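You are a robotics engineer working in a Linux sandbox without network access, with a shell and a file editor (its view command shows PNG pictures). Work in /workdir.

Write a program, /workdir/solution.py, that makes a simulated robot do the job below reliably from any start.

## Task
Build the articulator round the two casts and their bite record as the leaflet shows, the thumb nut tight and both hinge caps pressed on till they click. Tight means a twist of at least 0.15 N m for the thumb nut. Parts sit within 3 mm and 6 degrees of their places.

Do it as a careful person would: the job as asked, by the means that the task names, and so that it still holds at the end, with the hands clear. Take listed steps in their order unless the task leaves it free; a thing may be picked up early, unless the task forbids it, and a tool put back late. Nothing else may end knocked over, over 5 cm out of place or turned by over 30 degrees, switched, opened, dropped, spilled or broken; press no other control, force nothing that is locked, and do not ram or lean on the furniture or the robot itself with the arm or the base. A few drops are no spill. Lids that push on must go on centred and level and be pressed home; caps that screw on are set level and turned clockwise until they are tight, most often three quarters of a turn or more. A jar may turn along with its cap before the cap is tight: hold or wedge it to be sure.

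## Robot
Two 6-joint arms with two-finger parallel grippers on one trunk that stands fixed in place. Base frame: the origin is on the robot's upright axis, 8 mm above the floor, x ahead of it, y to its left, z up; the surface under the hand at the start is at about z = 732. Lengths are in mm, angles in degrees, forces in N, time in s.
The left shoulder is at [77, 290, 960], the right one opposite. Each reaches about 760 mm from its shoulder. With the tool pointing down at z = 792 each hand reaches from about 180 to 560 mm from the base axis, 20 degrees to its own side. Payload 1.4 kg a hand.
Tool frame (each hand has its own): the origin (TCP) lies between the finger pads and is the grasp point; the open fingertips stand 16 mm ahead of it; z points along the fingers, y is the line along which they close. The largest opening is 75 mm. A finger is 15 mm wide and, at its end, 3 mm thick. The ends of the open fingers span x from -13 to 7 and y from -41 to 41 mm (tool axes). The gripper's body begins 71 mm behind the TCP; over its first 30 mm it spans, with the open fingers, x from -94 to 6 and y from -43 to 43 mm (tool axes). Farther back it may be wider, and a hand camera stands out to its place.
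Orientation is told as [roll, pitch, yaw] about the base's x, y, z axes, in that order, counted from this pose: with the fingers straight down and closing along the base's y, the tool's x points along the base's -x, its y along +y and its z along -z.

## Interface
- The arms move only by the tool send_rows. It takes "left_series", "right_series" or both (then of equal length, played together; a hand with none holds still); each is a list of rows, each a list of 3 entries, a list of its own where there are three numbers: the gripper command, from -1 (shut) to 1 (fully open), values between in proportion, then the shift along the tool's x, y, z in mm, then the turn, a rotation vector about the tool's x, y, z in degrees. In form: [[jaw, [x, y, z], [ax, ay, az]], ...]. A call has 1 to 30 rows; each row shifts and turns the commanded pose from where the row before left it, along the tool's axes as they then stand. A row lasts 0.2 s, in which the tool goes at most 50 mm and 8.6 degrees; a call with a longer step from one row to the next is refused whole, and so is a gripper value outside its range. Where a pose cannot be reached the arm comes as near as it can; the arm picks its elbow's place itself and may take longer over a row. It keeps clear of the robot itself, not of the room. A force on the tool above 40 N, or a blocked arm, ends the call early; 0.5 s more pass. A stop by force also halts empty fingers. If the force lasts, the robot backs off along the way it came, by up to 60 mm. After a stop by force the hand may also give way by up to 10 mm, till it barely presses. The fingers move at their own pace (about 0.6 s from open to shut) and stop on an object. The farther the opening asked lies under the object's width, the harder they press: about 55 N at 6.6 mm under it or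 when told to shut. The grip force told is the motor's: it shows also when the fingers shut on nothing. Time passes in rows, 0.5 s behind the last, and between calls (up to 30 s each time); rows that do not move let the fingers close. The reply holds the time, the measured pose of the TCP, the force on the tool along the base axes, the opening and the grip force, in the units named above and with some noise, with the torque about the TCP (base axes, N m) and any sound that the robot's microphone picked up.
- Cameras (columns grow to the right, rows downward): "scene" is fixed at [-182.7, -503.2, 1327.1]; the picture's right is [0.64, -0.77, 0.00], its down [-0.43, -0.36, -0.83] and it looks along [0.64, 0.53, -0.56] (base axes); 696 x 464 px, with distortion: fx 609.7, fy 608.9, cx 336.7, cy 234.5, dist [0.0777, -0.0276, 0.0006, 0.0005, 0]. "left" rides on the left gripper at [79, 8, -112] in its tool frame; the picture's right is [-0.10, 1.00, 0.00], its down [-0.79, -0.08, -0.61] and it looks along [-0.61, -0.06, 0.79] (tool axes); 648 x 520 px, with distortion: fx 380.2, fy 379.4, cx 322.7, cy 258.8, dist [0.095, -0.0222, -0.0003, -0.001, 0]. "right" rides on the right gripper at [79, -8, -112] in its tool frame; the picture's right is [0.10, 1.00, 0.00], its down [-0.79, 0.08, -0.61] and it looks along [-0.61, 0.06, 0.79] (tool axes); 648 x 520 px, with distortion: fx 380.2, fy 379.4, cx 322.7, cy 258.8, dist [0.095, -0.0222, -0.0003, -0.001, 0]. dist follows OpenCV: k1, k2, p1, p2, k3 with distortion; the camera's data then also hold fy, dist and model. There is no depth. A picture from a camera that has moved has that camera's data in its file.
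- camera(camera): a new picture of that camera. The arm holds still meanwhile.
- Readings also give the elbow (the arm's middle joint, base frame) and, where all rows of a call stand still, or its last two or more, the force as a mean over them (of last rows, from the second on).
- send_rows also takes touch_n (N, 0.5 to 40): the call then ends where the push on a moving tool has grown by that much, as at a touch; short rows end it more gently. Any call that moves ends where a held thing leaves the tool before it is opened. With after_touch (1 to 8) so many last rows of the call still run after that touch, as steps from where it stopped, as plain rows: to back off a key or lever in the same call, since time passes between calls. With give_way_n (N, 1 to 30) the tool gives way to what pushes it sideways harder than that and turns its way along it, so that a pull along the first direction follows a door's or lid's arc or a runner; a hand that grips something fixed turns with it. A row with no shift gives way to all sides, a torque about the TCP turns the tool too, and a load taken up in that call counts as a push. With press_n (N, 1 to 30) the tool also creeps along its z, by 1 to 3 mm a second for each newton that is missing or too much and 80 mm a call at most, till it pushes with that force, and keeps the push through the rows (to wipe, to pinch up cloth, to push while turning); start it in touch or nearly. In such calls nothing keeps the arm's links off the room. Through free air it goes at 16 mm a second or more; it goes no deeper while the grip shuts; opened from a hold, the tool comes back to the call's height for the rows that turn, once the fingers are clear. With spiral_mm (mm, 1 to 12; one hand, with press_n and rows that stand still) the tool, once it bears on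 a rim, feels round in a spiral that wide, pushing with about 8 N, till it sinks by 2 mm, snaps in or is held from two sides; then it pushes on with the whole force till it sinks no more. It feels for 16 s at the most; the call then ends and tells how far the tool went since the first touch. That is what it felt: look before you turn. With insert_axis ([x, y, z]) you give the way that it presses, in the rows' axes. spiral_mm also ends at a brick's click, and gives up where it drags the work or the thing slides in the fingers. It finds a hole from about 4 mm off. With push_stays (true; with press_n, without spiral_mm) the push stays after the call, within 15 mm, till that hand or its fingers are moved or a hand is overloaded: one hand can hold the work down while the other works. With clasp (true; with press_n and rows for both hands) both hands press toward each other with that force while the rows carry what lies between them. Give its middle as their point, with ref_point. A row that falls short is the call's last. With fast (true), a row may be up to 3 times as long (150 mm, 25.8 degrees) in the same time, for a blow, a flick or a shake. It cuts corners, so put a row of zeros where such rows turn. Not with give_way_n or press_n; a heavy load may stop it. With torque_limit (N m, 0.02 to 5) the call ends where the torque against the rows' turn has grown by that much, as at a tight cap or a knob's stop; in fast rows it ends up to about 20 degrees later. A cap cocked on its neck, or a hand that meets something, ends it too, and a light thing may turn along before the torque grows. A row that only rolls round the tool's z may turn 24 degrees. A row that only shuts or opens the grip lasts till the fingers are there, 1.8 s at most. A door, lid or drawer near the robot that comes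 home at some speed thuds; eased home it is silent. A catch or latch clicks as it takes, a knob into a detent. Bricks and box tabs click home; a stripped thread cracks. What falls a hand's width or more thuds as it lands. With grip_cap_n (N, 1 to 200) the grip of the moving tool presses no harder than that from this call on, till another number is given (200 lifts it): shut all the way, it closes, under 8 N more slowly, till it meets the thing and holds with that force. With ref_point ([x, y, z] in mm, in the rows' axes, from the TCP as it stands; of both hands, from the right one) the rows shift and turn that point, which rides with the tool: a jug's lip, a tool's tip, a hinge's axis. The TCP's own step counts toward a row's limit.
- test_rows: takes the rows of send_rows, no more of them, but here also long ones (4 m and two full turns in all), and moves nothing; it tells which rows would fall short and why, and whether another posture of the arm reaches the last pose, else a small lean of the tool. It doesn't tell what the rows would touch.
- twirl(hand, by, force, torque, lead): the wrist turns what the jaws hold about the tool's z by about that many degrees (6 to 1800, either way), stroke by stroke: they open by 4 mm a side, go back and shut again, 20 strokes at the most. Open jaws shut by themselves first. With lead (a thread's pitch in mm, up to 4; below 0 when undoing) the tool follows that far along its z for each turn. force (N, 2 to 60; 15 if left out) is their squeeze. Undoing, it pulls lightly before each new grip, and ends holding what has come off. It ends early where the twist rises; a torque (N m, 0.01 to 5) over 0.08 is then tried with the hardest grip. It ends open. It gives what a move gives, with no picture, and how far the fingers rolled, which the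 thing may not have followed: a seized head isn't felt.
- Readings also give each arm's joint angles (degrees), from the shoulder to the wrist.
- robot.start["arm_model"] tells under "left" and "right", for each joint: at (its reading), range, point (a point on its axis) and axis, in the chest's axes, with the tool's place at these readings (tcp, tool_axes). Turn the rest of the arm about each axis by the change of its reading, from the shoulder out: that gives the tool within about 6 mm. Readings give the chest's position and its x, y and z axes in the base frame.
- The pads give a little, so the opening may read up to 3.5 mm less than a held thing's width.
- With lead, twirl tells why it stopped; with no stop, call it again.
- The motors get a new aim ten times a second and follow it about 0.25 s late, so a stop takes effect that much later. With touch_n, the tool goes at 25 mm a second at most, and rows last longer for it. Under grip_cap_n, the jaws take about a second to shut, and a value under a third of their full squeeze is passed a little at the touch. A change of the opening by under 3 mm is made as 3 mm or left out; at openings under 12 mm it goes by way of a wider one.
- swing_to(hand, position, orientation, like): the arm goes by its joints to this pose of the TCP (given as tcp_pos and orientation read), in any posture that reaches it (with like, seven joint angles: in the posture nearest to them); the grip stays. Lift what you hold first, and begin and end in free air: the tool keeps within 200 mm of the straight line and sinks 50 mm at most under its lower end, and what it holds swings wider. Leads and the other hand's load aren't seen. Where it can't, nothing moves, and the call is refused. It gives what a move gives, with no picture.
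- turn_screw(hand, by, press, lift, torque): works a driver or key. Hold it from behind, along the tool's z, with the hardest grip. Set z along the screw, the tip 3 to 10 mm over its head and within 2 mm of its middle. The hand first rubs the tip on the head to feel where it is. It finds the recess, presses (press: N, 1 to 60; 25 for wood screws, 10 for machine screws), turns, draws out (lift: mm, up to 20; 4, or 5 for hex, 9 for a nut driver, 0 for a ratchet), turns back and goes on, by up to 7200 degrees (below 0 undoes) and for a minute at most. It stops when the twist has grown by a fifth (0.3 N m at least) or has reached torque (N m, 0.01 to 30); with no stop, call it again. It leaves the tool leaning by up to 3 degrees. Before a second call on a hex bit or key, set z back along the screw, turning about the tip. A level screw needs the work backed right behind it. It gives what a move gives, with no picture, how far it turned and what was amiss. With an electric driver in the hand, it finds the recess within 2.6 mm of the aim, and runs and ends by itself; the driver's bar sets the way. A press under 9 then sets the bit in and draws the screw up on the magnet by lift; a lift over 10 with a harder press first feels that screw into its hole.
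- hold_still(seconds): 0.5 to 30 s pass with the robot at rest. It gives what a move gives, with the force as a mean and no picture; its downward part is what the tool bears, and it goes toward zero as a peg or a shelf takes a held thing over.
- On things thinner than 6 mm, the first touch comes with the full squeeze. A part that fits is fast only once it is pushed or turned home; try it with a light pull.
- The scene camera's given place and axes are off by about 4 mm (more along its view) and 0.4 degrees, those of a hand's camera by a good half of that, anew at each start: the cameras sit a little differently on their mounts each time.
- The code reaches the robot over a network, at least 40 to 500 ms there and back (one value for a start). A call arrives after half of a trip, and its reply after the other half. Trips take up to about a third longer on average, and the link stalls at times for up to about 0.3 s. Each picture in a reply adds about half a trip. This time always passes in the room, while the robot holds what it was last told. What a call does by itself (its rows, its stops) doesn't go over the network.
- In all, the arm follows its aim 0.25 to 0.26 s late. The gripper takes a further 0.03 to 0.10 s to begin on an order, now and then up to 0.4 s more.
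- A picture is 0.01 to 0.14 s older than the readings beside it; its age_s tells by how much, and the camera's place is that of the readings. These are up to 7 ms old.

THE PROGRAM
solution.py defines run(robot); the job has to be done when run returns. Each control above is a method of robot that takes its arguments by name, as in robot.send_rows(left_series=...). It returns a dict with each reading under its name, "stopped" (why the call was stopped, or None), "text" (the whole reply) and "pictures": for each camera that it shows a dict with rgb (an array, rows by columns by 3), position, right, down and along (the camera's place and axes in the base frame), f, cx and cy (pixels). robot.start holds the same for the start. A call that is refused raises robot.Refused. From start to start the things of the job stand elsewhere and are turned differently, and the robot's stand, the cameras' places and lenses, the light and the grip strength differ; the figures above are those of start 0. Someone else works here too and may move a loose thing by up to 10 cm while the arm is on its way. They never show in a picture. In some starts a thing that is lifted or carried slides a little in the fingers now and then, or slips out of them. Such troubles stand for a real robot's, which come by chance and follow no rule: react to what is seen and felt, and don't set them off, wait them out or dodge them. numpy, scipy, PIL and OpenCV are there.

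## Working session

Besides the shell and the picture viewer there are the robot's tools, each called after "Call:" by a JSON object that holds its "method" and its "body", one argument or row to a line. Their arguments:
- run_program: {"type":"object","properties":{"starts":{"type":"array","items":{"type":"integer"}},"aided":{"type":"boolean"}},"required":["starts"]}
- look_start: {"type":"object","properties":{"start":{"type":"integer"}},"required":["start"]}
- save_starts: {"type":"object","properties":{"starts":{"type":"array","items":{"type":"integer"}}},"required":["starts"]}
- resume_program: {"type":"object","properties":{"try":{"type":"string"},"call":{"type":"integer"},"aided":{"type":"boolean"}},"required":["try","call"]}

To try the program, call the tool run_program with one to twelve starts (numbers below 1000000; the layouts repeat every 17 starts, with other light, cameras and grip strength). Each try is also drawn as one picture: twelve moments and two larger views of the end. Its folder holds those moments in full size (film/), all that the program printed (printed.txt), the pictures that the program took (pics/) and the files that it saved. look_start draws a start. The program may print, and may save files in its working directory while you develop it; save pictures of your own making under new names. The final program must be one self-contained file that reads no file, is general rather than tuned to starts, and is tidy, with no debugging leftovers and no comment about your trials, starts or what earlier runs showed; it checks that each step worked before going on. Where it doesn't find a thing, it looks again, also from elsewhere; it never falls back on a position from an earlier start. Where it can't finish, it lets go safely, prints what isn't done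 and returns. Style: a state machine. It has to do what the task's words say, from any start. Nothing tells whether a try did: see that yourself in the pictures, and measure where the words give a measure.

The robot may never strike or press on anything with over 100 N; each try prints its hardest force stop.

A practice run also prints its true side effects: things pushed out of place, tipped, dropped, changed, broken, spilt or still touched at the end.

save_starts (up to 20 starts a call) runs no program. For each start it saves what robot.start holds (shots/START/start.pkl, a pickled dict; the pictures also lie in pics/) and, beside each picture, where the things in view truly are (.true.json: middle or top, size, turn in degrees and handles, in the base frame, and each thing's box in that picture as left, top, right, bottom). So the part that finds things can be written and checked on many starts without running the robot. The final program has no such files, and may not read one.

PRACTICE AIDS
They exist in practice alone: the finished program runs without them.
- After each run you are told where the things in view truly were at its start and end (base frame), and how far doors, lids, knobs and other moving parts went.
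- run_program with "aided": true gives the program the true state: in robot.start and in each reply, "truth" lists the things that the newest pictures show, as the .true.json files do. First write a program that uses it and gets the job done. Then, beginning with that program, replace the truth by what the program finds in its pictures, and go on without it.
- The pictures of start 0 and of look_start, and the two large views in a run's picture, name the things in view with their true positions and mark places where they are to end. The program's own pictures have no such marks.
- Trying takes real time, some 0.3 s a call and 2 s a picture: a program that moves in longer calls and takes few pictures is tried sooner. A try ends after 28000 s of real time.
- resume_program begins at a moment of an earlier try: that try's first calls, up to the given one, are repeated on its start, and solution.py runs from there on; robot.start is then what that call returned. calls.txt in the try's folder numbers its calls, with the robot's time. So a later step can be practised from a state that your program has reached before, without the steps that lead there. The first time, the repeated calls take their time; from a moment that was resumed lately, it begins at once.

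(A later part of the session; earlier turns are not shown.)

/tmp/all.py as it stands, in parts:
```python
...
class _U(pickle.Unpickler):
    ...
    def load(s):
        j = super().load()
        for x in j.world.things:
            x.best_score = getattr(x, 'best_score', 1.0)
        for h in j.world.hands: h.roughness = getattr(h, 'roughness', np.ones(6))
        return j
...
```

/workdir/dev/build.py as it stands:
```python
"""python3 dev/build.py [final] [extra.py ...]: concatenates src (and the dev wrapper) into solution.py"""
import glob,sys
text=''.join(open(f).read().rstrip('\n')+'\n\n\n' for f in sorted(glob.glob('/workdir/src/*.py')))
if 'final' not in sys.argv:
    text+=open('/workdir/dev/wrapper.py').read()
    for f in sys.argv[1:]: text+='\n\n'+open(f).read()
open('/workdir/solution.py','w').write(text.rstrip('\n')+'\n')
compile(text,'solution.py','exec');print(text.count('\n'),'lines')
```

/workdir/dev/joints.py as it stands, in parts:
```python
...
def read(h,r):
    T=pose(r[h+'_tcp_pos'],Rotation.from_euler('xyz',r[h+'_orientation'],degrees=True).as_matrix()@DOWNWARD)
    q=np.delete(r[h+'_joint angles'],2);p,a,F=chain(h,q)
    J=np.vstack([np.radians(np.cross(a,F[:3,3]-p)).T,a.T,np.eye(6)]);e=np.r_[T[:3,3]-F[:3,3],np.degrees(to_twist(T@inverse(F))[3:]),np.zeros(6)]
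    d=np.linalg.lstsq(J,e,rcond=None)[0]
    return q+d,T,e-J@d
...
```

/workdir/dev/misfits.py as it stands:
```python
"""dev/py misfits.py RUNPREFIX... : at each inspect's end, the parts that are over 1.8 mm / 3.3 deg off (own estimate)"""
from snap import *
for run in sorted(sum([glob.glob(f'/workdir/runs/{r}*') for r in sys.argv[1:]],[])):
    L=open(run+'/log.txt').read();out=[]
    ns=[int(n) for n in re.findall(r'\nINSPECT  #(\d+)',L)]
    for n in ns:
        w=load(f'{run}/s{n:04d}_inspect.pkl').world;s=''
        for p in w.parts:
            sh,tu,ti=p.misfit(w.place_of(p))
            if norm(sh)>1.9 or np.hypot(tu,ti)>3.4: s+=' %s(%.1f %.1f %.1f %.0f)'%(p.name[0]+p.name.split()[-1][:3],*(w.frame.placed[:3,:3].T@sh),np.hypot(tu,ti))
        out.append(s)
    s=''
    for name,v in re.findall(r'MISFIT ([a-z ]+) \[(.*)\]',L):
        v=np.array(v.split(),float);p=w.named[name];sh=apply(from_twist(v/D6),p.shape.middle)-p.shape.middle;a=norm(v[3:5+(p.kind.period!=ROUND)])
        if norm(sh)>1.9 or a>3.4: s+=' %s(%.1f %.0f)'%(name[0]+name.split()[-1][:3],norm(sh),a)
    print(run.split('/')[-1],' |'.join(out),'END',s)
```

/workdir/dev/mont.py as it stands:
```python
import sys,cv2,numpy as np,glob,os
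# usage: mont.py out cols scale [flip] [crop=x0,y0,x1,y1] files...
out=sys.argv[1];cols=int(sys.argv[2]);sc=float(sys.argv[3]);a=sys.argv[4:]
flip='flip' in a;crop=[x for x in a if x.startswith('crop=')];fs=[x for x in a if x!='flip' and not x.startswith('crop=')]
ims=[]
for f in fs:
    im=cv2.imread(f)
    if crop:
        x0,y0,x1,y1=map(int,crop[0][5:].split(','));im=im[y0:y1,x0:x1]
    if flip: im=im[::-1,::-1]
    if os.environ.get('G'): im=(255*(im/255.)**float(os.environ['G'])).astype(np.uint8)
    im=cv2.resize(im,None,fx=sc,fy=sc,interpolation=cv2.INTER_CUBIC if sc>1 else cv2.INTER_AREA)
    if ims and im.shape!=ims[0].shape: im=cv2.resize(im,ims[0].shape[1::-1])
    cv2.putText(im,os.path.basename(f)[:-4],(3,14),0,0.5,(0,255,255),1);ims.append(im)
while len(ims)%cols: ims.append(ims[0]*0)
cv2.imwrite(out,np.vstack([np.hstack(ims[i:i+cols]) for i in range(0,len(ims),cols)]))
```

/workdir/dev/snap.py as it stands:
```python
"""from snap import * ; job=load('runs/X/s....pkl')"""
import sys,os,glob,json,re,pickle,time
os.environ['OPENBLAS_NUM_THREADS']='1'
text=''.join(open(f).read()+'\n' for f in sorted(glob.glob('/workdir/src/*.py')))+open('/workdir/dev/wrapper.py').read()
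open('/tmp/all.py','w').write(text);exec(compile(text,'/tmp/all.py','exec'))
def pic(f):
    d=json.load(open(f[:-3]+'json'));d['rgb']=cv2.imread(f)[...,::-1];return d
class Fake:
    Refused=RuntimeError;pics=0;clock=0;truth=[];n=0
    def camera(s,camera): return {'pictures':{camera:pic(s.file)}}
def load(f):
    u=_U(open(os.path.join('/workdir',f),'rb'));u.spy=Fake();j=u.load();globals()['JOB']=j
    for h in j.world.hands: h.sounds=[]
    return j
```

Call:
{"method": "save_starts", "body": {
  "starts": [1020,1021,1022,1023,1024,1025,1026,1027,1028,1029,1030,1031,1032,1033,1034,1035,1036,1037,1038,1039]
}}

```text
shots/1020: start.pkl, pics/000_scene.true.json, pics/000_right.true.json, pics/000_left.true.json
shots/1021: start.pkl, pics/000_scene.true.json, pics/000_right.true.json, pics/000_left.true.json
shots/1022: start.pkl, pics/000_scene.true.json, pics/000_right.true.json, pics/000_left.true.json
shots/1023: start.pkl, pics/000_scene.true.json, pics/000_right.true.json, pics/000_left.true.json
shots/1024: start.pkl, pics/000_scene.true.json, pics/000_right.true.json, pics/000_left.true.json
shots/1025: start.pkl, pics/000_scene.true.json, pics/000_right.true.json, pics/000_left.true.json
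shots/1026: start.pkl, pics/000_scene.true.json, pics/000_right.true.json, pics/000_left.true.json
shots/1027: start.pkl, pics/000_scene.true.json, pics/000_right.true.json, pics/000_left.true.json
shots/1028: start.pkl, pics/000_scene.true.json, pics/000_right.true.json, pics/000_left.true.json
shots/1029: start.pkl, pics/000_scene.true.json, pics/000_right.true.json, pics/000_left.true.json
shots/1030: start.pkl, pics/000_scene.true.json, pics/000_right.true.json, pics/000_left.true.json
shots/1031: start.pkl, pics/000_scene.true.json, pics/000_right.true.json, pics/000_left.true.json
shots/1032: start.pkl, pics/000_scene.true.json, pics/000_right.true.json, pics/000_left.true.json
shots/1033: start.pkl, pics/000_scene.true.json, pics/000_right.true.json, pics/000_left.true.json
shots/1034: start.pkl, pics/000_scene.true.json, pics/000_right.true.json, pics/000_left.true.json
shots/1035: start.pkl, pics/000_scene.true.json, pics/000_right.true.json, pics/000_left.true.json
shots/1036: start.pkl, pics/000_scene.true.json, pics/000_right.true.json, pics/000_left.true.json
shots/1037: start.pkl, pics/000_scene.true.json, pics/000_right.true.json, pics/000_left.true.json
shots/1038: start.pkl, pics/000_scene.true.json, pics/000_right.true.json, pics/000_left.true.json
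shots/1039: start.pkl, pics/000_scene.true.json, pics/000_right.true.json, pics/000_left.true.json
```

Call:
{"method": "save_starts", "body": {
  "starts": [1040,1041,1042,1043,1044,1045,1046,1047,1048,1049,1050,1051,1052,1053,1054,1055,1056,1057,1058,1059]
}}

```text
shots/1040: start.pkl, pics/000_scene.true.json, pics/000_right.true.json, pics/000_left.true.json
shots/1041: start.pkl, pics/000_scene.true.json, pics/000_right.true.json, pics/000_left.true.json
shots/1042: start.pkl, pics/000_scene.true.json, pics/000_right.true.json, pics/000_left.true.json
shots/1043: start.pkl, pics/000_scene.true.json, pics/000_right.true.json, pics/000_left.true.json
shots/1044: start.pkl, pics/000_scene.true.json, pics/000_right.true.json, pics/000_left.true.json
shots/1045: start.pkl, pics/000_scene.true.json, pics/000_right.true.json, pics/000_left.true.json
shots/1046: start.pkl, pics/000_scene.true.json, pics/000_right.true.json, pics/000_left.true.json
shots/1047: start.pkl, pics/000_scene.true.json, pics/000_right.true.json, pics/000_left.true.json
shots/1048: start.pkl, pics/000_scene.true.json, pics/000_right.true.json, pics/000_left.true.json
shots/1049: start.pkl, pics/000_scene.true.json, pics/000_right.true.json, pics/000_left.true.json
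shots/1050: start.pkl, pics/000_scene.true.json, pics/000_right.true.json, pics/000_left.true.json
shots/1051: start.pkl, pics/000_scene.true.json, pics/000_right.true.json, pics/000_left.true.json
shots/1052: start.pkl, pics/000_scene.true.json, pics/000_right.true.json, pics/000_left.true.json
shots/1053: start.pkl, pics/000_scene.true.json, pics/000_right.true.json, pics/000_left.true.json
shots/1054: start.pkl, pics/000_scene.true.json, pics/000_right.true.json, pics/000_left.true.json
shots/1055: start.pkl, pics/000_scene.true.json, pics/000_right.true.json, pics/000_left.true.json
shots/1056: start.pkl, pics/000_scene.true.json, pics/000_right.true.json, pics/000_left.true.json
shots/1057: start.pkl, pics/000_scene.true.json, pics/000_right.true.json, pics/000_left.true.json
shots/1058: start.pkl, pics/000_scene.true.json, pics/000_right.true.json, pics/000_left.true.json
shots/1059: start.pkl, pics/000_scene.true.json, pics/000_right.true.json, pics/000_left.true.json
```

Call:
{"method": "save_starts", "body": {
  "starts": [1060,1061,1062,1063,1064,1065,1066,1067,1068,1069,1070,1071,1072,1073,1074,1075,1076,1077,1078,1079]
}}

```text
shots/1060: start.pkl, pics/000_scene.true.json, pics/000_right.true.json, pics/000_left.true.json
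shots/1061: start.pkl, pics/000_scene.true.json, pics/000_right.true.json, pics/000_left.true.json
shots/1062: start.pkl, pics/000_scene.true.json, pics/000_right.true.json, pics/000_left.true.json
shots/1063: start.pkl, pics/000_scene.true.json, pics/000_right.true.json, pics/000_left.true.json
shots/1064: start.pkl, pics/000_scene.true.json, pics/000_right.true.json, pics/000_left.true.json
shots/1065: start.pkl, pics/000_scene.true.json, pics/000_right.true.json, pics/000_left.true.json
shots/1066: start.pkl, pics/000_scene.true.json, pics/000_right.true.json, pics/000_left.true.json
shots/1067: start.pkl, pics/000_scene.true.json, pics/000_right.true.json, pics/000_left.true.json
shots/1068: start.pkl, pics/000_scene.true.json, pics/000_right.true.json, pics/000_left.true.json
shots/1069: start.pkl, pics/000_scene.true.json, pics/000_right.true.json, pics/000_left.true.json
shots/1070: start.pkl, pics/000_scene.true.json, pics/000_right.true.json, pics/000_left.true.json
shots/1071: start.pkl, pics/000_scene.true.json, pics/000_right.true.json, pics/000_left.true.json
shots/1072: start.pkl, pics/000_scene.true.json, pics/000_right.true.json, pics/000_left.true.json
shots/1073: start.pkl, pics/000_scene.true.json, pics/000_right.true.json, pics/000_left.true.json
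shots/1074: start.pkl, pics/000_scene.true.json, pics/000_right.true.json, pics/000_left.true.json
shots/1075: start.pkl, pics/000_scene.true.json, pics/000_right.true.json, pics/000_left.true.json
shots/1076: start.pkl, pics/000_scene.true.json, pics/000_right.true.json, pics/000_left.true.json
shots/1077: start.pkl, pics/000_scene.true.json, pics/000_right.true.json, pics/000_left.true.json
shots/1078: start.pkl, pics/000_scene.true.json, pics/000_right.true.json, pics/000_left.true.json
shots/1079: start.pkl, pics/000_scene.true.json, pics/000_right.true.json, pics/000_left.true.json
```

```bash
cd /workdir && python3 dev/mont.py /tmp/m.png 10 0.27 shots/10[0-7]?/pics/000_left.png
```

```text
(no output)
```

View /tmp/m.png

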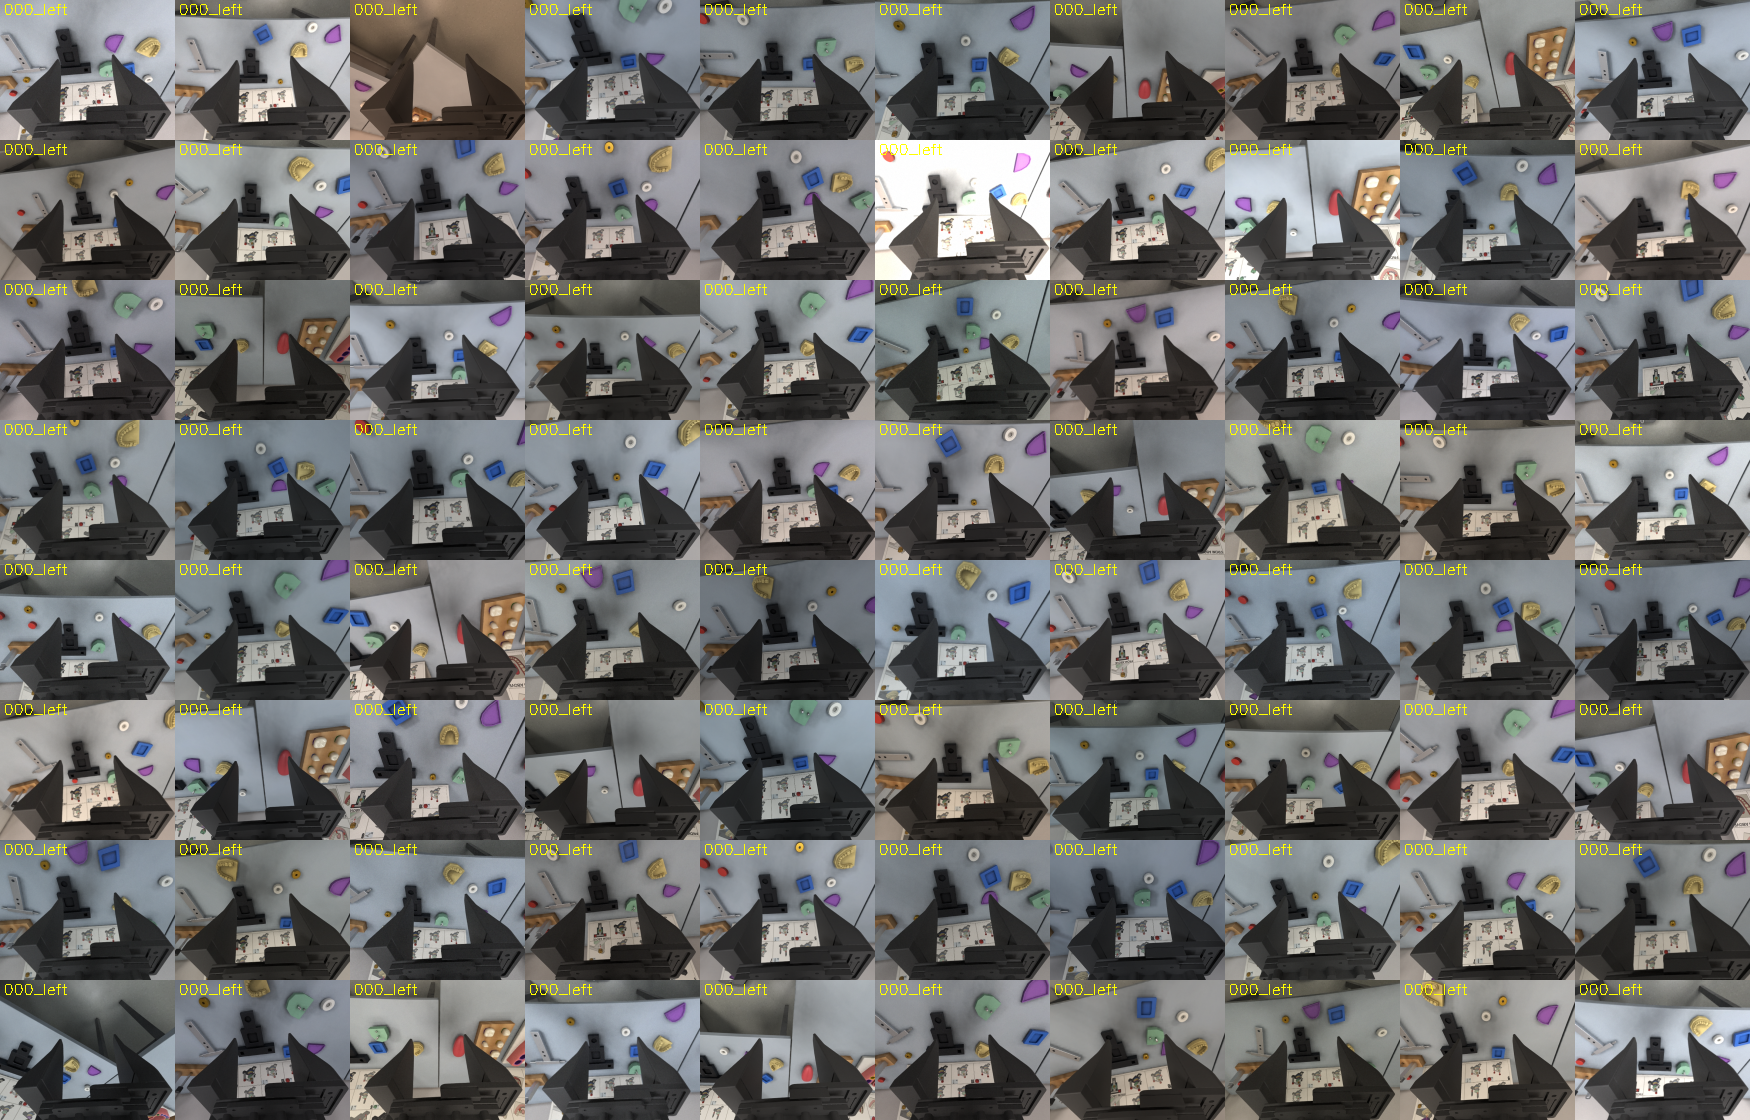

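```bash
cd /workdir && python3 dev/mont.py /tmp/m.png 3 0.8 shots/10{02,15}/pics/000_{left,right,scene}.png; python3 - <<'E'
import glob,cv2,numpy as np,pickle
rows=[]
for d in sorted(glob.glob('/workdir/shots/*')):
    for c in ('left','right'):
        im=cv2.imread(d+'/pics/000_%s.png'%c)[...,::-1].astype(np.float32);p=im[:250].reshape(-1,3);m=np.median(p,0)
        g=im.mean(2);noise=np.median(np.abs(g-cv2.blur(g,(3,3)))[:200]);gr=np.hypot(cv2.Sobel(g,5,1,0),cv2.Sobel(g,5,0,1));sh=np.percentile(gr,99.5)/max(m.mean(),1)
        rows.append((d.split('/')[-1],c[0],m.mean(),m[0]/m[2],m[1]/(m[0]+m[2])*2,noise,sh))
for k,n in ((2,'bright'),(3,'r/b'),(4,'g'),(5,'noise'),(6,'sharp')):
    s=sorted(rows,key=lambda r:r[k]);print(n,*['%s%s:%.2f'%(r[0],r[1],r[k]) for r in s[:5]+[s[len(s)//2]]+s[-6:]])
E
```

```text
bright 1023r:78.00 1036r:82.67 1070l:89.00 3l:96.33 4l:97.00 1059r:143.33 1017l:191.33 1045r:205.67 1058r:209.33 7r:211.33 1067r:231.00 1015l:254.00
r/b 1047r:0.77 1047l:0.83 1054r:0.83 1045l:0.84 1066l:0.84 1052r:0.96 3l:1.12 1078r:1.14 1072r:1.15 1010r:1.16 12r:1.16 1002l:1.49
g 2l:0.96 1009r:0.96 1059l:0.97 1042l:0.97 1019l:0.97 1060r:1.00 1017r:1.03 1057r:1.03 1069r:1.03 1054l:1.03 1070l:1.03 1025l:1.04
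noise 1002r:0.33 4l:0.33 10r:0.33 1076l:0.33 1041r:0.37 1051r:0.63 1026r:1.22 1027r:1.22 0l:1.26 1011r:1.26 1052l:1.26 1062l:1.33
sharp 1045r:1.44 1062r:1.52 1032r:1.75 10l:1.79 1046r:1.80 1041r:2.44 1056l:3.23 1004r:3.23 1057l:3.25 1036r:3.34 1l:3.95 1070l:4.19
```

View /tmp/m.png

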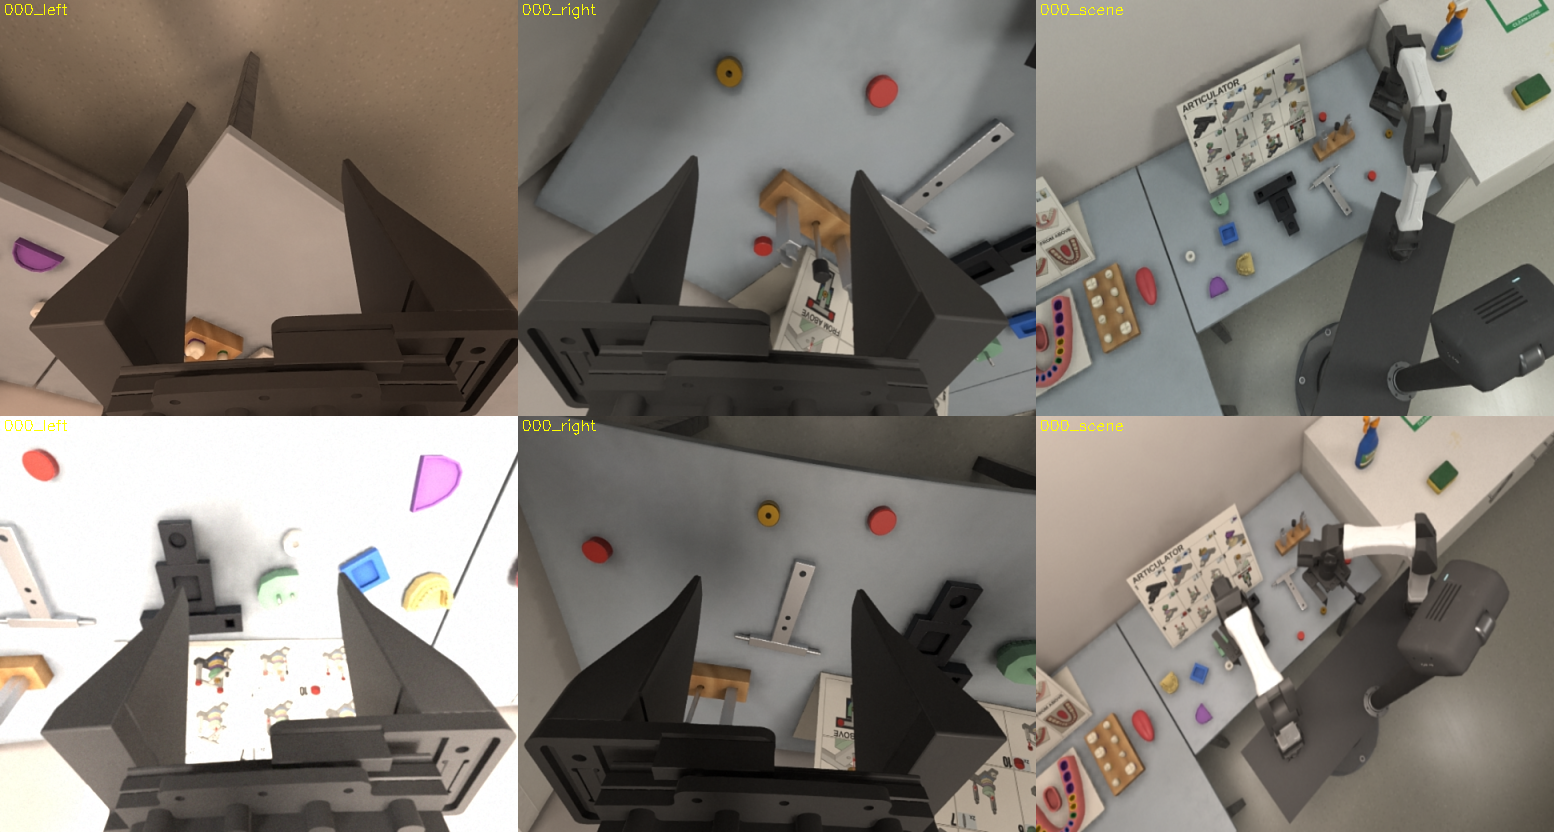

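```bash
cd /workdir; python3 dev/build.py; python3 -c "import ast;ast.parse(open('solution.py').read())"
```

```text
2727 lines
```

Call:
{"method": "run_program", "body": {
  "starts": [36,1002,1015,1023,1045,1047,1067,1070],
  "aided": true
}}

```text
start 36: the program ran to its end; ended at 1516 s after 820 calls; force stops 0; side effects: none; picture: runs/042_start36/film.png
truly, at the start (base frame, mm): incisal table middle [363.0, 120.0, 760.0], turned 28.0 degrees; mounting plate middle [459.0, 166.0, 759.0], turned -92.0 degrees; yellow lower cast middle [439.0, 263.0, 769.0], turned 55.0 degrees; bite record middle [325.0, 293.0, 755.0], turned 116.0 degrees; green upper cast middle [549.0, 162.0, 780.0], turned -101.0 degrees; fork post middle [563.0, -285.0, 816.0], turned -94.0 degrees; fork post middle [556.0, -385.0, 816.0], turned -94.0 degrees; articulator arm middle [405.0, -202.0, 755.0], turned -97.0 degrees; incisal pin middle [560.0, -337.0, 812.0], turned -94.0 degrees; hinge cap middle [470.0, -313.0, 757.0], turned 94.0 degrees; hinge cap middle [481.0, -450.0, 757.0], turned -65.0 degrees; thumb nut middle [308.0, -66.0, 756.0], turned 131.0 degrees; articulator frame middle [447.0, -7.0, 763.0], turned -94.0 degrees; post stand middle [560.0, -335.0, 764.0], turned -94.0 degrees; articulator leaflet middle [698.0, -22.0, 882.0], turned -95.0 degrees
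truly, at the end (base frame, mm): incisal table middle [385.0, -3.0, 770.0], turned 23.0 degrees; mounting plate middle [456.0, -7.0, 769.0], turned -95.0 degrees; yellow lower cast middle [456.0, -7.0, 792.0], turned -97.0 degrees; bite record middle [453.0, -7.0, 813.0], turned -97.0 degrees; green upper cast middle [455.0, -7.0, 845.0], turned -95.0 degrees; fork post middle [517.0, 44.0, 814.0], turned -94.0 degrees; fork post middle [509.0, -66.0, 814.0], turned -94.0 degrees; articulator arm middle [446.0, -7.0, 857.0], turned -94.0 degrees; incisal pin middle [385.0, -3.0, 832.0], turned -20.0 degrees; hinge cap middle [517.0, 44.0, 872.0], turned 132.0 degrees; hinge cap middle [509.0, -66.0, 872.0], turned -8.0 degrees; thumb nut middle [455.0, -7.0, 870.0], turned 151.0 degrees; model tongue middle [475.0, 488.0, 771.0], turned -94.0 degrees; model incisor middle [456.0, 581.0, 781.0], turned -94.0 degrees; disinfectant spray bottle trigger middle [524.0, -633.0, 1100.0], turned to -0.0 degrees (shut 0.0, open 20.0); disinfectant spray bottle middle [522.0, -664.0, 1032.0], turned -94.0 degrees
truly, parts that move: disinfectant spray bottle trigger turns from 0 (shut) to 20 (open) degrees: -0 at the start, -0 to -0 on the way, -0 at the end
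bring, thumb nut: stopped: stopped in row 6 (left hand): the held thing left the tool; the commanded pose is now the measured one
calls 820 pics 174 clock 1516 cpu 164

start 1002: the program ran to its end; ended at 1687 s after 872 calls; force stops 0; side effects: none; picture: runs/042_start1002/film.png
truly, at the start (base frame, mm): incisal table middle [678.0, -54.0, 745.0], turned 15.0 degrees; mounting plate middle [590.0, -162.0, 744.0], turned -48.0 degrees; yellow lower cast middle [504.0, -100.0, 754.0], turned 129.0 degrees; bite record middle [563.0, -16.0, 739.0], turned 45.0 degrees; green upper cast middle [646.0, -224.0, 764.0], turned -129.0 degrees; fork post middle [393.0, -525.0, 801.0], turned -126.0 degrees; fork post middle [334.0, -606.0, 801.0], turned -126.0 degrees; articulator arm middle [298.0, -416.0, 740.0], turned -121.0 degrees; incisal pin middle [363.0, -567.0, 796.0], turned -126.0 degrees; hinge cap middle [431.0, -633.0, 741.0], turned 174.0 degrees; hinge cap middle [202.0, -519.0, 741.0], turned 32.0 degrees; thumb nut middle [191.0, -672.0, 741.0], turned -29.0 degrees; disinfectant spray bottle trigger middle [138.0, -855.0, 1084.0], turned to -0.0 degrees (shut 0.0, open 20.0); disinfectant spray bottle middle [118.0, -879.0, 1016.0], turned -131.0 degrees; post stand middle [364.0, -566.0, 749.0], turned -126.0 degrees
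truly, at the end (base frame, mm): incisal table middle [403.0, -266.0, 755.0], turned 64.0 degrees; mounting plate middle [457.0, -312.0, 754.0], turned -132.0 degrees; yellow lower cast middle [456.0, -312.0, 777.0], turned -133.0 degrees; bite record middle [454.0, -310.0, 798.0], turned -132.0 degrees; green upper cast middle [456.0, -311.0, 830.0], turned -131.0 degrees; fork post middle [536.0, -308.0, 799.0], turned -131.0 degrees; fork post middle [464.0, -391.0, 799.0], turned -131.0 degrees; articulator arm middle [449.0, -305.0, 842.0], turned -131.0 degrees; incisal pin middle [402.0, -266.0, 816.0], turned -68.0 degrees; hinge cap middle [464.0, -391.0, 856.0], turned -90.0 degrees; hinge cap middle [536.0, -308.0, 856.0], turned 130.0 degrees; thumb nut middle [456.0, -311.0, 855.0], turned -95.0 degrees; articulator frame middle [450.0, -307.0, 748.0], turned -131.0 degrees; post stand middle [363.0, -565.0, 749.0], turned -126.0 degrees; articulator leaflet middle [640.0, -470.0, 866.0], turned -131.0 degrees
truly, parts that move: disinfectant spray bottle trigger turns from 0 (shut) to 20 (open) degrees: -0 at the start, -0 to -0 on the way, -0 at the end
calls 872 pics 176 clock 1687 cpu 150

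start 1015: the program ran to its end; ended at 1883 s after 853 calls; force stops 0; side effects: none; picture: runs/042_start1015/film.png
truly, at the start (base frame, mm): incisal table middle [402.0, 303.0, 751.0], turned -173.0 degrees; mounting plate middle [459.0, 401.0, 750.0], turned 118.0 degrees; yellow lower cast middle [504.0, 500.0, 760.0], turned -90.0 degrees; bite record middle [351.0, 474.0, 746.0], turned -178.0 degrees; green upper cast middle [466.0, 275.0, 770.0], turned -2.0 degrees; fork post middle [575.0, -133.0, 807.0], turned -95.0 degrees; fork post middle [566.0, -232.0, 807.0], turned -95.0 degrees; articulator arm middle [422.0, -56.0, 746.0], turned -99.0 degrees; incisal pin middle [571.0, -184.0, 802.0], turned -95.0 degrees; hinge cap middle [359.0, -295.0, 748.0], turned -71.0 degrees; hinge cap middle [291.0, 32.0, 748.0], turned 130.0 degrees; thumb nut middle [294.0, -93.0, 747.0], turned 138.0 degrees; articulator frame middle [443.0, 149.0, 754.0], turned -93.0 degrees; articulator leaflet middle [664.0, 204.0, 873.0], turned -97.0 degrees; post stand middle [571.0, -182.0, 755.0], turned -95.0 degrees
truly, at the end (base frame, mm): incisal table middle [381.0, 153.0, 761.0], turned 178.0 degrees; mounting plate middle [452.0, 149.0, 760.0], turned 85.0 degrees; yellow lower cast middle [452.0, 149.0, 783.0], turned -96.0 degrees; bite record middle [450.0, 148.0, 804.0], turned -95.0 degrees; green upper cast middle [452.0, 148.0, 836.0], turned -95.0 degrees; fork post middle [512.0, 200.0, 805.0], turned -93.0 degrees; fork post middle [506.0, 90.0, 805.0], turned -93.0 degrees; articulator arm middle [442.0, 149.0, 848.0], turned -94.0 degrees; incisal pin middle [382.0, 152.0, 822.0], turned -43.0 degrees; hinge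 cap middle [506.0, 90.0, 863.0], turned -9.0 degrees; hinge cap middle [512.0, 200.0, 863.0], turned 174.0 degrees; thumb nut middle [453.0, 148.0, 861.0], turned 143.0 degrees; disinfectant spray bottle trigger middle [528.0, -476.0, 1090.0], turned to -0.0 degrees (shut 0.0, open 20.0); disinfectant spray bottle middle [527.0, -507.0, 1023.0], turned -93.0 degrees; model tongue middle [464.0, 644.0, 761.0], turned -93.0 degrees; articulator frame middle [443.0, 149.0, 754.0], turned -93.0 degrees
truly, parts that move: disinfectant spray bottle trigger turns from 0 (shut) to 20 (open) degrees: -0 at the start, -0 to -0 on the way, -0 at the end
verify, left post: it does not sit right
calls 853 pics 174 clock 1883 cpu 175

start 1023: the program ran to its end; ended at 2021 s after 1013 calls; force stops 0; side effects: none; picture: runs/042_start1023/film.png
truly, at the start (base frame, mm): incisal table middle [423.0, 180.0, 753.0], turned -90.0 degrees; mounting plate middle [619.0, 318.0, 752.0], turned 123.0 degrees; yellow lower cast middle [513.0, 386.0, 762.0], turned -58.0 degrees; bite record middle [477.0, 270.0, 748.0], turned 47.0 degrees; green upper cast middle [566.0, 172.0, 772.0], turned -118.0 degrees; fork post middle [554.0, -94.0, 809.0], turned -97.0 degrees; fork post middle [541.0, -193.0, 809.0], turned -97.0 degrees; articulator arm middle [450.0, -306.0, 748.0], turned 92.0 degrees; incisal pin middle [548.0, -145.0, 804.0], turned -97.0 degrees; hinge cap middle [436.0, -87.0, 750.0], turned -163.0 degrees; hinge cap middle [383.0, -184.0, 750.0], turned 162.0 degrees; thumb nut middle [370.0, -73.0, 749.0], turned 155.0 degrees; post stand middle [547.0, -144.0, 757.0], turned -97.0 degrees; articulator frame middle [529.0, 44.0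, 756.0], turned -97.0 degrees
truly, at the end (base frame, mm): incisal table middle [468.0, 51.0, 763.0], turned -109.0 degrees; mounting plate middle [538.0, 43.0, 762.0], turned 83.0 degrees; yellow lower cast middle [537.0, 43.0, 785.0], turned -99.0 degrees; bite record middle [534.0, 43.0, 806.0], turned -97.0 degrees; green upper cast middle [537.0, 43.0, 838.0], turned -99.0 degrees; fork post middle [601.0, 91.0, 807.0], turned -97.0 degrees; fork post middle [589.0, -18.0, 807.0], turned -97.0 degrees; articulator arm middle [529.0, 43.0, 850.0], turned -96.0 degrees; incisal pin middle [468.0, 50.0, 824.0], turned -65.0 degrees; hinge cap middle [601.0, 91.0, 865.0], turned -127.0 degrees; hinge cap middle [589.0, -18.0, 865.0], turned -166.0 degrees; thumb nut middle [538.0, 43.0, 863.0], turned 155.0 degrees; disinfectant spray bottle middle [575.0, -615.0, 1025.0], turned -97.0 degrees; model tongue middle [579.0, 537.0, 763.0], turned -97.0 degrees; post stand middle [546.0, -143.0, 757.0], turned -98.0 degrees
lift, arm: stopped: stopped in row 9 (right hand): the held thing left the tool; the commanded pose is now the measured one
calls 1013 pics 208 clock 2021 cpu 267

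start 1045: the program ran to its end; ended at 1692 s after 905 calls; force stops 0; side effects: none; picture: runs/042_start1045/film.png
truly, at the start (base frame, mm): incisal table middle [398.0, 266.0, 742.0], turned 53.0 degrees; mounting plate middle [397.0, 349.0, 741.0], turned 108.0 degrees; yellow lower cast middle [338.0, 187.0, 751.0], turned -36.0 degrees; bite record middle [525.0, 318.0, 737.0], turned 69.0 degrees; green upper cast middle [543.0, 157.0, 762.0], turned -101.0 degrees; fork post middle [591.0, -234.0, 798.0], turned -107.0 degrees; fork post middle [562.0, -329.0, 798.0], turned -107.0 degrees; articulator arm middle [375.0, -198.0, 737.0], turned -61.0 degrees; incisal pin middle [577.0, -283.0, 794.0], turned -107.0 degrees; hinge cap middle [517.0, -425.0, 739.0], turned -4.0 degrees; hinge cap middle [503.0, -286.0, 739.0], turned -94.0 degrees; thumb nut middle [525.0, -85.0, 738.0], turned 85.0 degrees; disinfectant spray bottle middle [546.0, -623.0, 1014.0], turned -94.0 degrees; disinfectant spray bottle trigger middle [548.0, -592.0, 1082.0], turned to -0.0 degrees (shut 0.0, open 20.0); articulator frame middle [471.0, 34.0, 745.0], turned -94.0 degrees; articulator leaflet middle [717.0, 64.0, 864.0], turned -95.0 degrees
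truly, at the end (base frame, mm): incisal table middle [409.0, 38.0, 752.0], turned 23.0 degrees; mounting plate middle [480.0, 33.0, 751.0], turned 85.0 degrees; yellow lower cast middle [480.0, 33.0, 774.0], turned -95.0 degrees; bite record middle [477.0, 34.0, 795.0], turned -96.0 degrees; green upper cast middle [479.0, 33.0, 827.0], turned -94.0 degrees; fork post middle [541.0, 84.0, 796.0], turned -94.0 degrees; fork post middle [533.0, -25.0, 796.0], turned -94.0 degrees; articulator arm middle [470.0, 34.0, 839.0], turned -94.0 degrees; incisal pin middle [410.0, 38.0, 814.0], turned -40.0 degrees; hinge cap middle [533.0, -25.0, 854.0], turned 80.0 degrees; hinge cap middle [541.0, 84.0, 854.0], turned -53.0 degrees; thumb nut middle [480.0, 33.0, 852.0], turned 75.0 degrees; disinfectant spray bottle trigger middle [548.0, -592.0, 1082.0], turned to -0.0 degrees (shut 0.0, open 20.0); disinfectant spray bottle middle [546.0, -623.0, 1014.0], turned -94.0 degrees; model tongue middle [499.0, 529.0, 753.0], turned -94.0 degrees; post stand middle [573.0, -281.0, 746.0], turned -107.0 degrees
truly, parts that move: disinfectant spray bottle trigger turns from 0 (shut) to 20 (open) degrees: -0 at the start, -0 to -0 on the way, -0 at the end
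grip, bite record: it has moved
calls 905 pics 178 clock 1692 cpu 180

start 1047: the program ran to its end; ended at 1911 s after 822 calls; force stops 0; side effects: none; picture: runs/042_start1047/film.png
truly, at the start (base frame, mm): incisal table middle [409.0, 375.0, 742.0], turned 55.0 degrees; mounting plate middle [412.0, 283.0, 741.0], turned -72.0 degrees; yellow lower cast middle [335.0, 398.0, 750.0], turned 14.0 degrees; bite record middle [490.0, 406.0, 736.0], turned -119.0 degrees; green upper cast middle [511.0, 295.0, 761.0], turned -60.0 degrees; fork post middle [619.0, -122.0, 798.0], turned -79.0 degrees; fork post middle [639.0, -220.0, 798.0], turned -79.0 degrees; articulator arm middle [495.0, -87.0, 737.0], turned -85.0 degrees; incisal pin middle [630.0, -172.0, 793.0], turned -79.0 degrees; hinge cap middle [328.0, -54.0, 738.0], turned 97.0 degrees; hinge cap middle [356.0, -5.0, 738.0], turned 156.0 degrees; thumb nut middle [294.0, 259.0, 738.0], turned 48.0 degrees; articulator frame middle [453.0, 136.0, 745.0], turned -89.0 degrees; post stand middle [629.0, -171.0, 746.0], turned -79.0 degrees
truly, at the end (base frame, mm): incisal table middle [391.0, 135.0, 752.0], turned 9.0 degrees; mounting plate middle [462.0, 136.0, 751.0], turned -91.0 degrees; yellow lower cast middle [462.0, 136.0, 773.0], turned -92.0 degrees; bite record middle [459.0, 136.0, 795.0], turned -90.0 degrees; green upper cast middle [461.0, 136.0, 826.0], turned -89.0 degrees; fork post middle [519.0, 191.0, 796.0], turned -90.0 degrees; fork post middle [520.0, 81.0, 796.0], turned -90.0 degrees; articulator arm middle [451.0, 136.0, 839.0], turned -90.0 degrees; incisal pin middle [391.0, 135.0, 813.0], turned -31.0 degrees; hinge cap middle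 [520.0, 81.0, 853.0], turned 119.0 degrees; hinge cap middle [519.0, 191.0, 853.0], turned -173.0 degrees; thumb nut middle [462.0, 136.0, 852.0], turned 61.0 degrees; disinfectant spray bottle trigger middle [581.0, -483.0, 1081.0], turned to -0.0 degrees (shut 0.0, open 20.0); disinfectant spray bottle middle [581.0, -513.0, 1013.0], turned -89.0 degrees; model tongue middle [441.0, 631.0, 752.0], turned -89.0 degrees; articulator frame middle [453.0, 136.0, 745.0], turned -90.0 degrees
truly, parts that move: disinfectant spray bottle trigger turns from 0 (shut) to 20 (open) degrees: -0 at the start, -0 to -0 on the way, -0 at the end
calls 822 pics 167 clock 1910 cpu 150

start 1067: the program ran to its end; ended at 1710 s after 835 calls; force stops 0; side effects: none; picture: runs/042_start1067/film.png
truly, at the start (base frame, mm): incisal table middle [339.0, 265.0, 749.0], turned -87.0 degrees; mounting plate middle [442.0, 340.0, 748.0], turned -111.0 degrees; yellow lower cast middle [337.0, 421.0, 758.0], turned -55.0 degrees; bite record middle [569.0, 382.0, 744.0], turned 108.0 degrees; green upper cast middle [561.0, 232.0, 768.0], turned -88.0 degrees; fork post middle [561.0, -168.0, 805.0], turned -81.0 degrees; fork post middle [576.0, -267.0, 805.0], turned -81.0 degrees; articulator arm middle [406.0, -96.0, 744.0], turned -75.0 degrees; incisal pin middle [570.0, -220.0, 800.0], turned -81.0 degrees; hinge cap middle [570.0, -93.0, 746.0], turned 155.0 degrees; hinge cap middle [570.0, 40.0, 746.0], turned 159.0 degrees; thumb nut middle [452.0, 213.0, 745.0], turned 98.0 degrees; articulator frame middle [455.0, 97.0, 752.0], turned -90.0 degrees; disinfectant spray bottle middle [578.0, -553.0, 1021.0], turned -90.0 degrees; disinfectant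 spray bottle trigger middle [578.0, -522.0, 1088.0], turned to -0.0 degrees (shut 0.0, open 20.0); articulator leaflet middle [703.0, 87.0, 871.0], turned -90.0 degrees
truly, at the end (base frame, mm): incisal table middle [393.0, 96.0, 759.0], turned -105.0 degrees; mounting plate middle [464.0, 97.0, 758.0], turned -91.0 degrees; yellow lower cast middle [464.0, 97.0, 781.0], turned -92.0 degrees; bite record middle [461.0, 97.0, 802.0], turned -92.0 degrees; green upper cast middle [463.0, 97.0, 834.0], turned -91.0 degrees; fork post middle [520.0, 152.0, 803.0], turned -89.0 degrees; fork post middle [521.0, 42.0, 803.0], turned -90.0 degrees; articulator arm middle [453.0, 97.0, 846.0], turned -89.0 degrees; incisal pin middle [392.0, 96.0, 820.0], turned -34.0 degrees; hinge cap middle [521.0, 42.0, 861.0], turned 170.0 degrees; hinge cap middle [520.0, 152.0, 861.0], turned 171.0 degrees; thumb nut middle [464.0, 97.0, 859.0], turned 69.0 degrees; disinfectant spray bottle trigger middle [578.0, -522.0, 1088.0], turned to -0.0 degrees (shut 0.0, open 20.0); disinfectant spray bottle middle [578.0, -553.0, 1021.0], turned -90.0 degrees; model molar middle [367.0, 684.0, 768.0], turned -90.0 degrees; model incisor middle [419.0, 684.0, 770.0], turned -90.0 degrees
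truly, parts that move: disinfectant spray bottle trigger turns from 0 (shut) to 20 (open) degrees: -0 at the start, -0 to -0 on the way, -0 at the end
calls 835 pics 174 clock 1710 cpu 152

start 1070: the program ran to its end; ended at 1736 s after 951 calls; force stops 0; side effects: none; picture: runs/042_start1070/film.png
truly, at the start (base frame, mm): incisal table middle [679.0, -54.0, 751.0], turned 15.0 degrees; mounting plate middle [590.0, -162.0, 750.0], turned -48.0 degrees; yellow lower cast middle [504.0, -100.0, 759.0], turned 129.0 degrees; bite record middle [563.0, -16.0, 745.0], turned 45.0 degrees; green upper cast middle [646.0, -224.0, 770.0], turned -129.0 degrees; fork post middle [393.0, -525.0, 807.0], turned -126.0 degrees; fork post middle [334.0, -606.0, 807.0], turned -126.0 degrees; articulator arm middle [298.0, -416.0, 746.0], turned -121.0 degrees; incisal pin middle [363.0, -567.0, 802.0], turned -126.0 degrees; hinge cap middle [431.0, -633.0, 747.0], turned 174.0 degrees; hinge cap middle [202.0, -519.0, 747.0], turned 32.0 degrees; thumb nut middle [191.0, -672.0, 747.0], turned -29.0 degrees; articulator frame middle [450.0, -306.0, 754.0], turned -131.0 degrees; post stand middle [364.0, -565.0, 755.0], turned -126.0 degrees; articulator leaflet middle [640.0, -470.0, 872.0], turned -131.0 degrees
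truly, at the end (base frame, mm): incisal table middle [403.0, -265.0, 761.0], turned 23.0 degrees; mounting plate middle [457.0, -312.0, 760.0], turned -132.0 degrees; yellow lower cast middle [457.0, -312.0, 782.0], turned -133.0 degrees; bite record middle [455.0, -310.0, 804.0], turned -132.0 degrees; green upper cast middle [457.0, -311.0, 835.0], turned -131.0 degrees; fork post middle [536.0, -308.0, 805.0], turned -131.0 degrees; fork post middle [464.0, -391.0, 805.0], turned -131.0 degrees; articulator arm middle [449.0, -304.0, 848.0], turned -131.0 degrees; incisal pin middle [403.0, -264.0, 822.0], turned -81.0 degrees; hinge cap middle [536.0, -308.0, 862.0], turned -176.0 degrees; hinge cap middle [463.0, -390.0, 862.0], turned 102.0 degrees; thumb nut middle [457.0, -311.0, 861.0], turned 80.0 degrees; articulator frame middle [450.0, -306.0, 754.0], turned -131.0 degrees; post stand middle [363.0, -565.0, 755.0], turned -126.0 degrees; articulator leaflet middle [640.0, -470.0, 872.0], turned -131.0 degrees
truly, parts that move: disinfectant spray bottle trigger turns from 0 (shut) to 20 (open) degrees: -0 at the start, -0 to -0 on the way, -0 at the end
calls 951 pics 207 clock 1736 cpu 194
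```

```bash
cd /workdir; cp -r src bak/src_i; python3 - <<'E'
import glob,json,collections,pickle
L=collections.defaultdict(lambda:collections.defaultdict(list))
for d in glob.glob('/workdir/shots/*'):
    n=int(d.split('/')[-1]);T={}
    for f in glob.glob(d+'/pics/*.true.json'):
        j=json.load(open(f));j=j if isinstance(j,list) else j.get('things',j)
        for t in j: T[t['name']]=t
    t=T.get('articulator frame')
    L[n%17][t and (round(t['centre'][0]/3)*3,round(t['centre'][1]/3)*3,round(t['yaw']))].append(n)
for k in sorted(L): print(k,{a:sorted(b) for a,b in L[k].items()})
E
dev/py misfits.py 042; python3 dev/truth.py end runs/042_* | cut -d'|' -f1,3,4,5,8,9,12 | sed 's/ tab[^|]*|//'
```

```text
0 {(402, 93, -90): [0, 1003, 1020, 1037, 1054, 1071]}
1 {None: [1021, 1072], (462, 57, -90): [1, 1004, 1038, 1055]}
2 {(447, -6, -94): [2, 1005, 1022, 1039, 1056, 1073]}
3 {(528, 45, -97): [3, 1023, 1040, 1057], None: [1006, 1074]}
4 {(450, 105, -91): [4, 1007, 1024, 1041, 1058, 1075]}
5 {(456, 45, -88): [5, 1008, 1025, 1076], None: [1042, 1059]}
6 {(429, 3, -90): [6, 1009, 1026, 1043, 1060, 1077]}
7 {(450, 63, -86): [7, 1010, 1027, 1044, 1061, 1078]}
8 {(471, 33, -94): [8, 1011, 1028, 1045, 1062, 1079]}
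9 {(411, 90, -91): [9, 1012, 1029, 1046, 1063]}
10 {(453, 135, -89): [1013, 1030, 1047, 1064], None: [10]}
11 {(420, 174, -91): [11, 1014, 1031, 1048, 1065]}
12 {(444, 150, -93): [12, 1015, 1032, 1049, 1066]}
13 {(456, 96, -90): [1016, 1033, 1050, 1067], None: [13]}
14 {(408, 42, -91): [14, 1000, 1034, 1068], None: [1017, 1051]}
15 {(459, 132, -94): [15, 1001, 1018, 1035, 1052, 1069]}
16 {(534, 102, -86): [16, 1019], (450, -306, -131): [1070], None: [1002, 1036, 1053]}
042_start1002  END 
042_start1015  END 
042_start1023  ipin(1.3 -1.8 -0.3 1) END  ipin(2.0 1)
042_start1045  lpos(0.1 0.0 -0.0 4) END 
042_start1047  END 
042_start1067  END 
042_start1070  END 
042_start36  END 
042_start1002 low -1,0,0 y-2 | rec -1,0,0 y-1 | upp -1,1,0 | arm -1,1,0 | nut -2,1,0 | pin -1,-1,-1
042_start1015 low 0,0,0 y-3 | rec 1,-1,0 y-2 | upp 1,-1,0 y-2 | arm 0,0,0 y-1 | nut 1,0,0 | pin 1,0,-1
042_start1023 low 0,0,0 y-2 | rec -1,0,0 | upp 0,0,0 y-2 | arm 1,-1,0 y1 | nut 0,0,0 | pin 1,-1,-1
042_start1045 low 1,0,0 y-1 | rec 0,0,0 y-2 | upp 0,0,0 | arm 0,0,0 | nut 0,0,0 | pin 1,0,0 t1
042_start1047 low 0,0,-1 y-2 | rec 0,0,0 | upp 0,0,-1 y1 | arm -1,0,0 | nut 0,0,0 | pin 0,-1,-1
042_start1067 low 0,0,0 y-2 | rec 0,0,0 y-2 | upp 0,0,0 y-1 | arm -1,0,0 y1 | nut 0,0,0 | pin 0,-1,-1
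042_start1070 low 1,0,-1 y-2 | rec 0,0,0 y-1 | upp 0,1,-1 | arm -1,1,0 | nut 0,1,0 | pin -1,1,-1
042_start36 low 0,1,0 y-3 | rec 0,0,0 y-3 | upp -1,1,0 y-1 | arm 0,0,0 | nut -1,1,0 | pin 0,0,0
```

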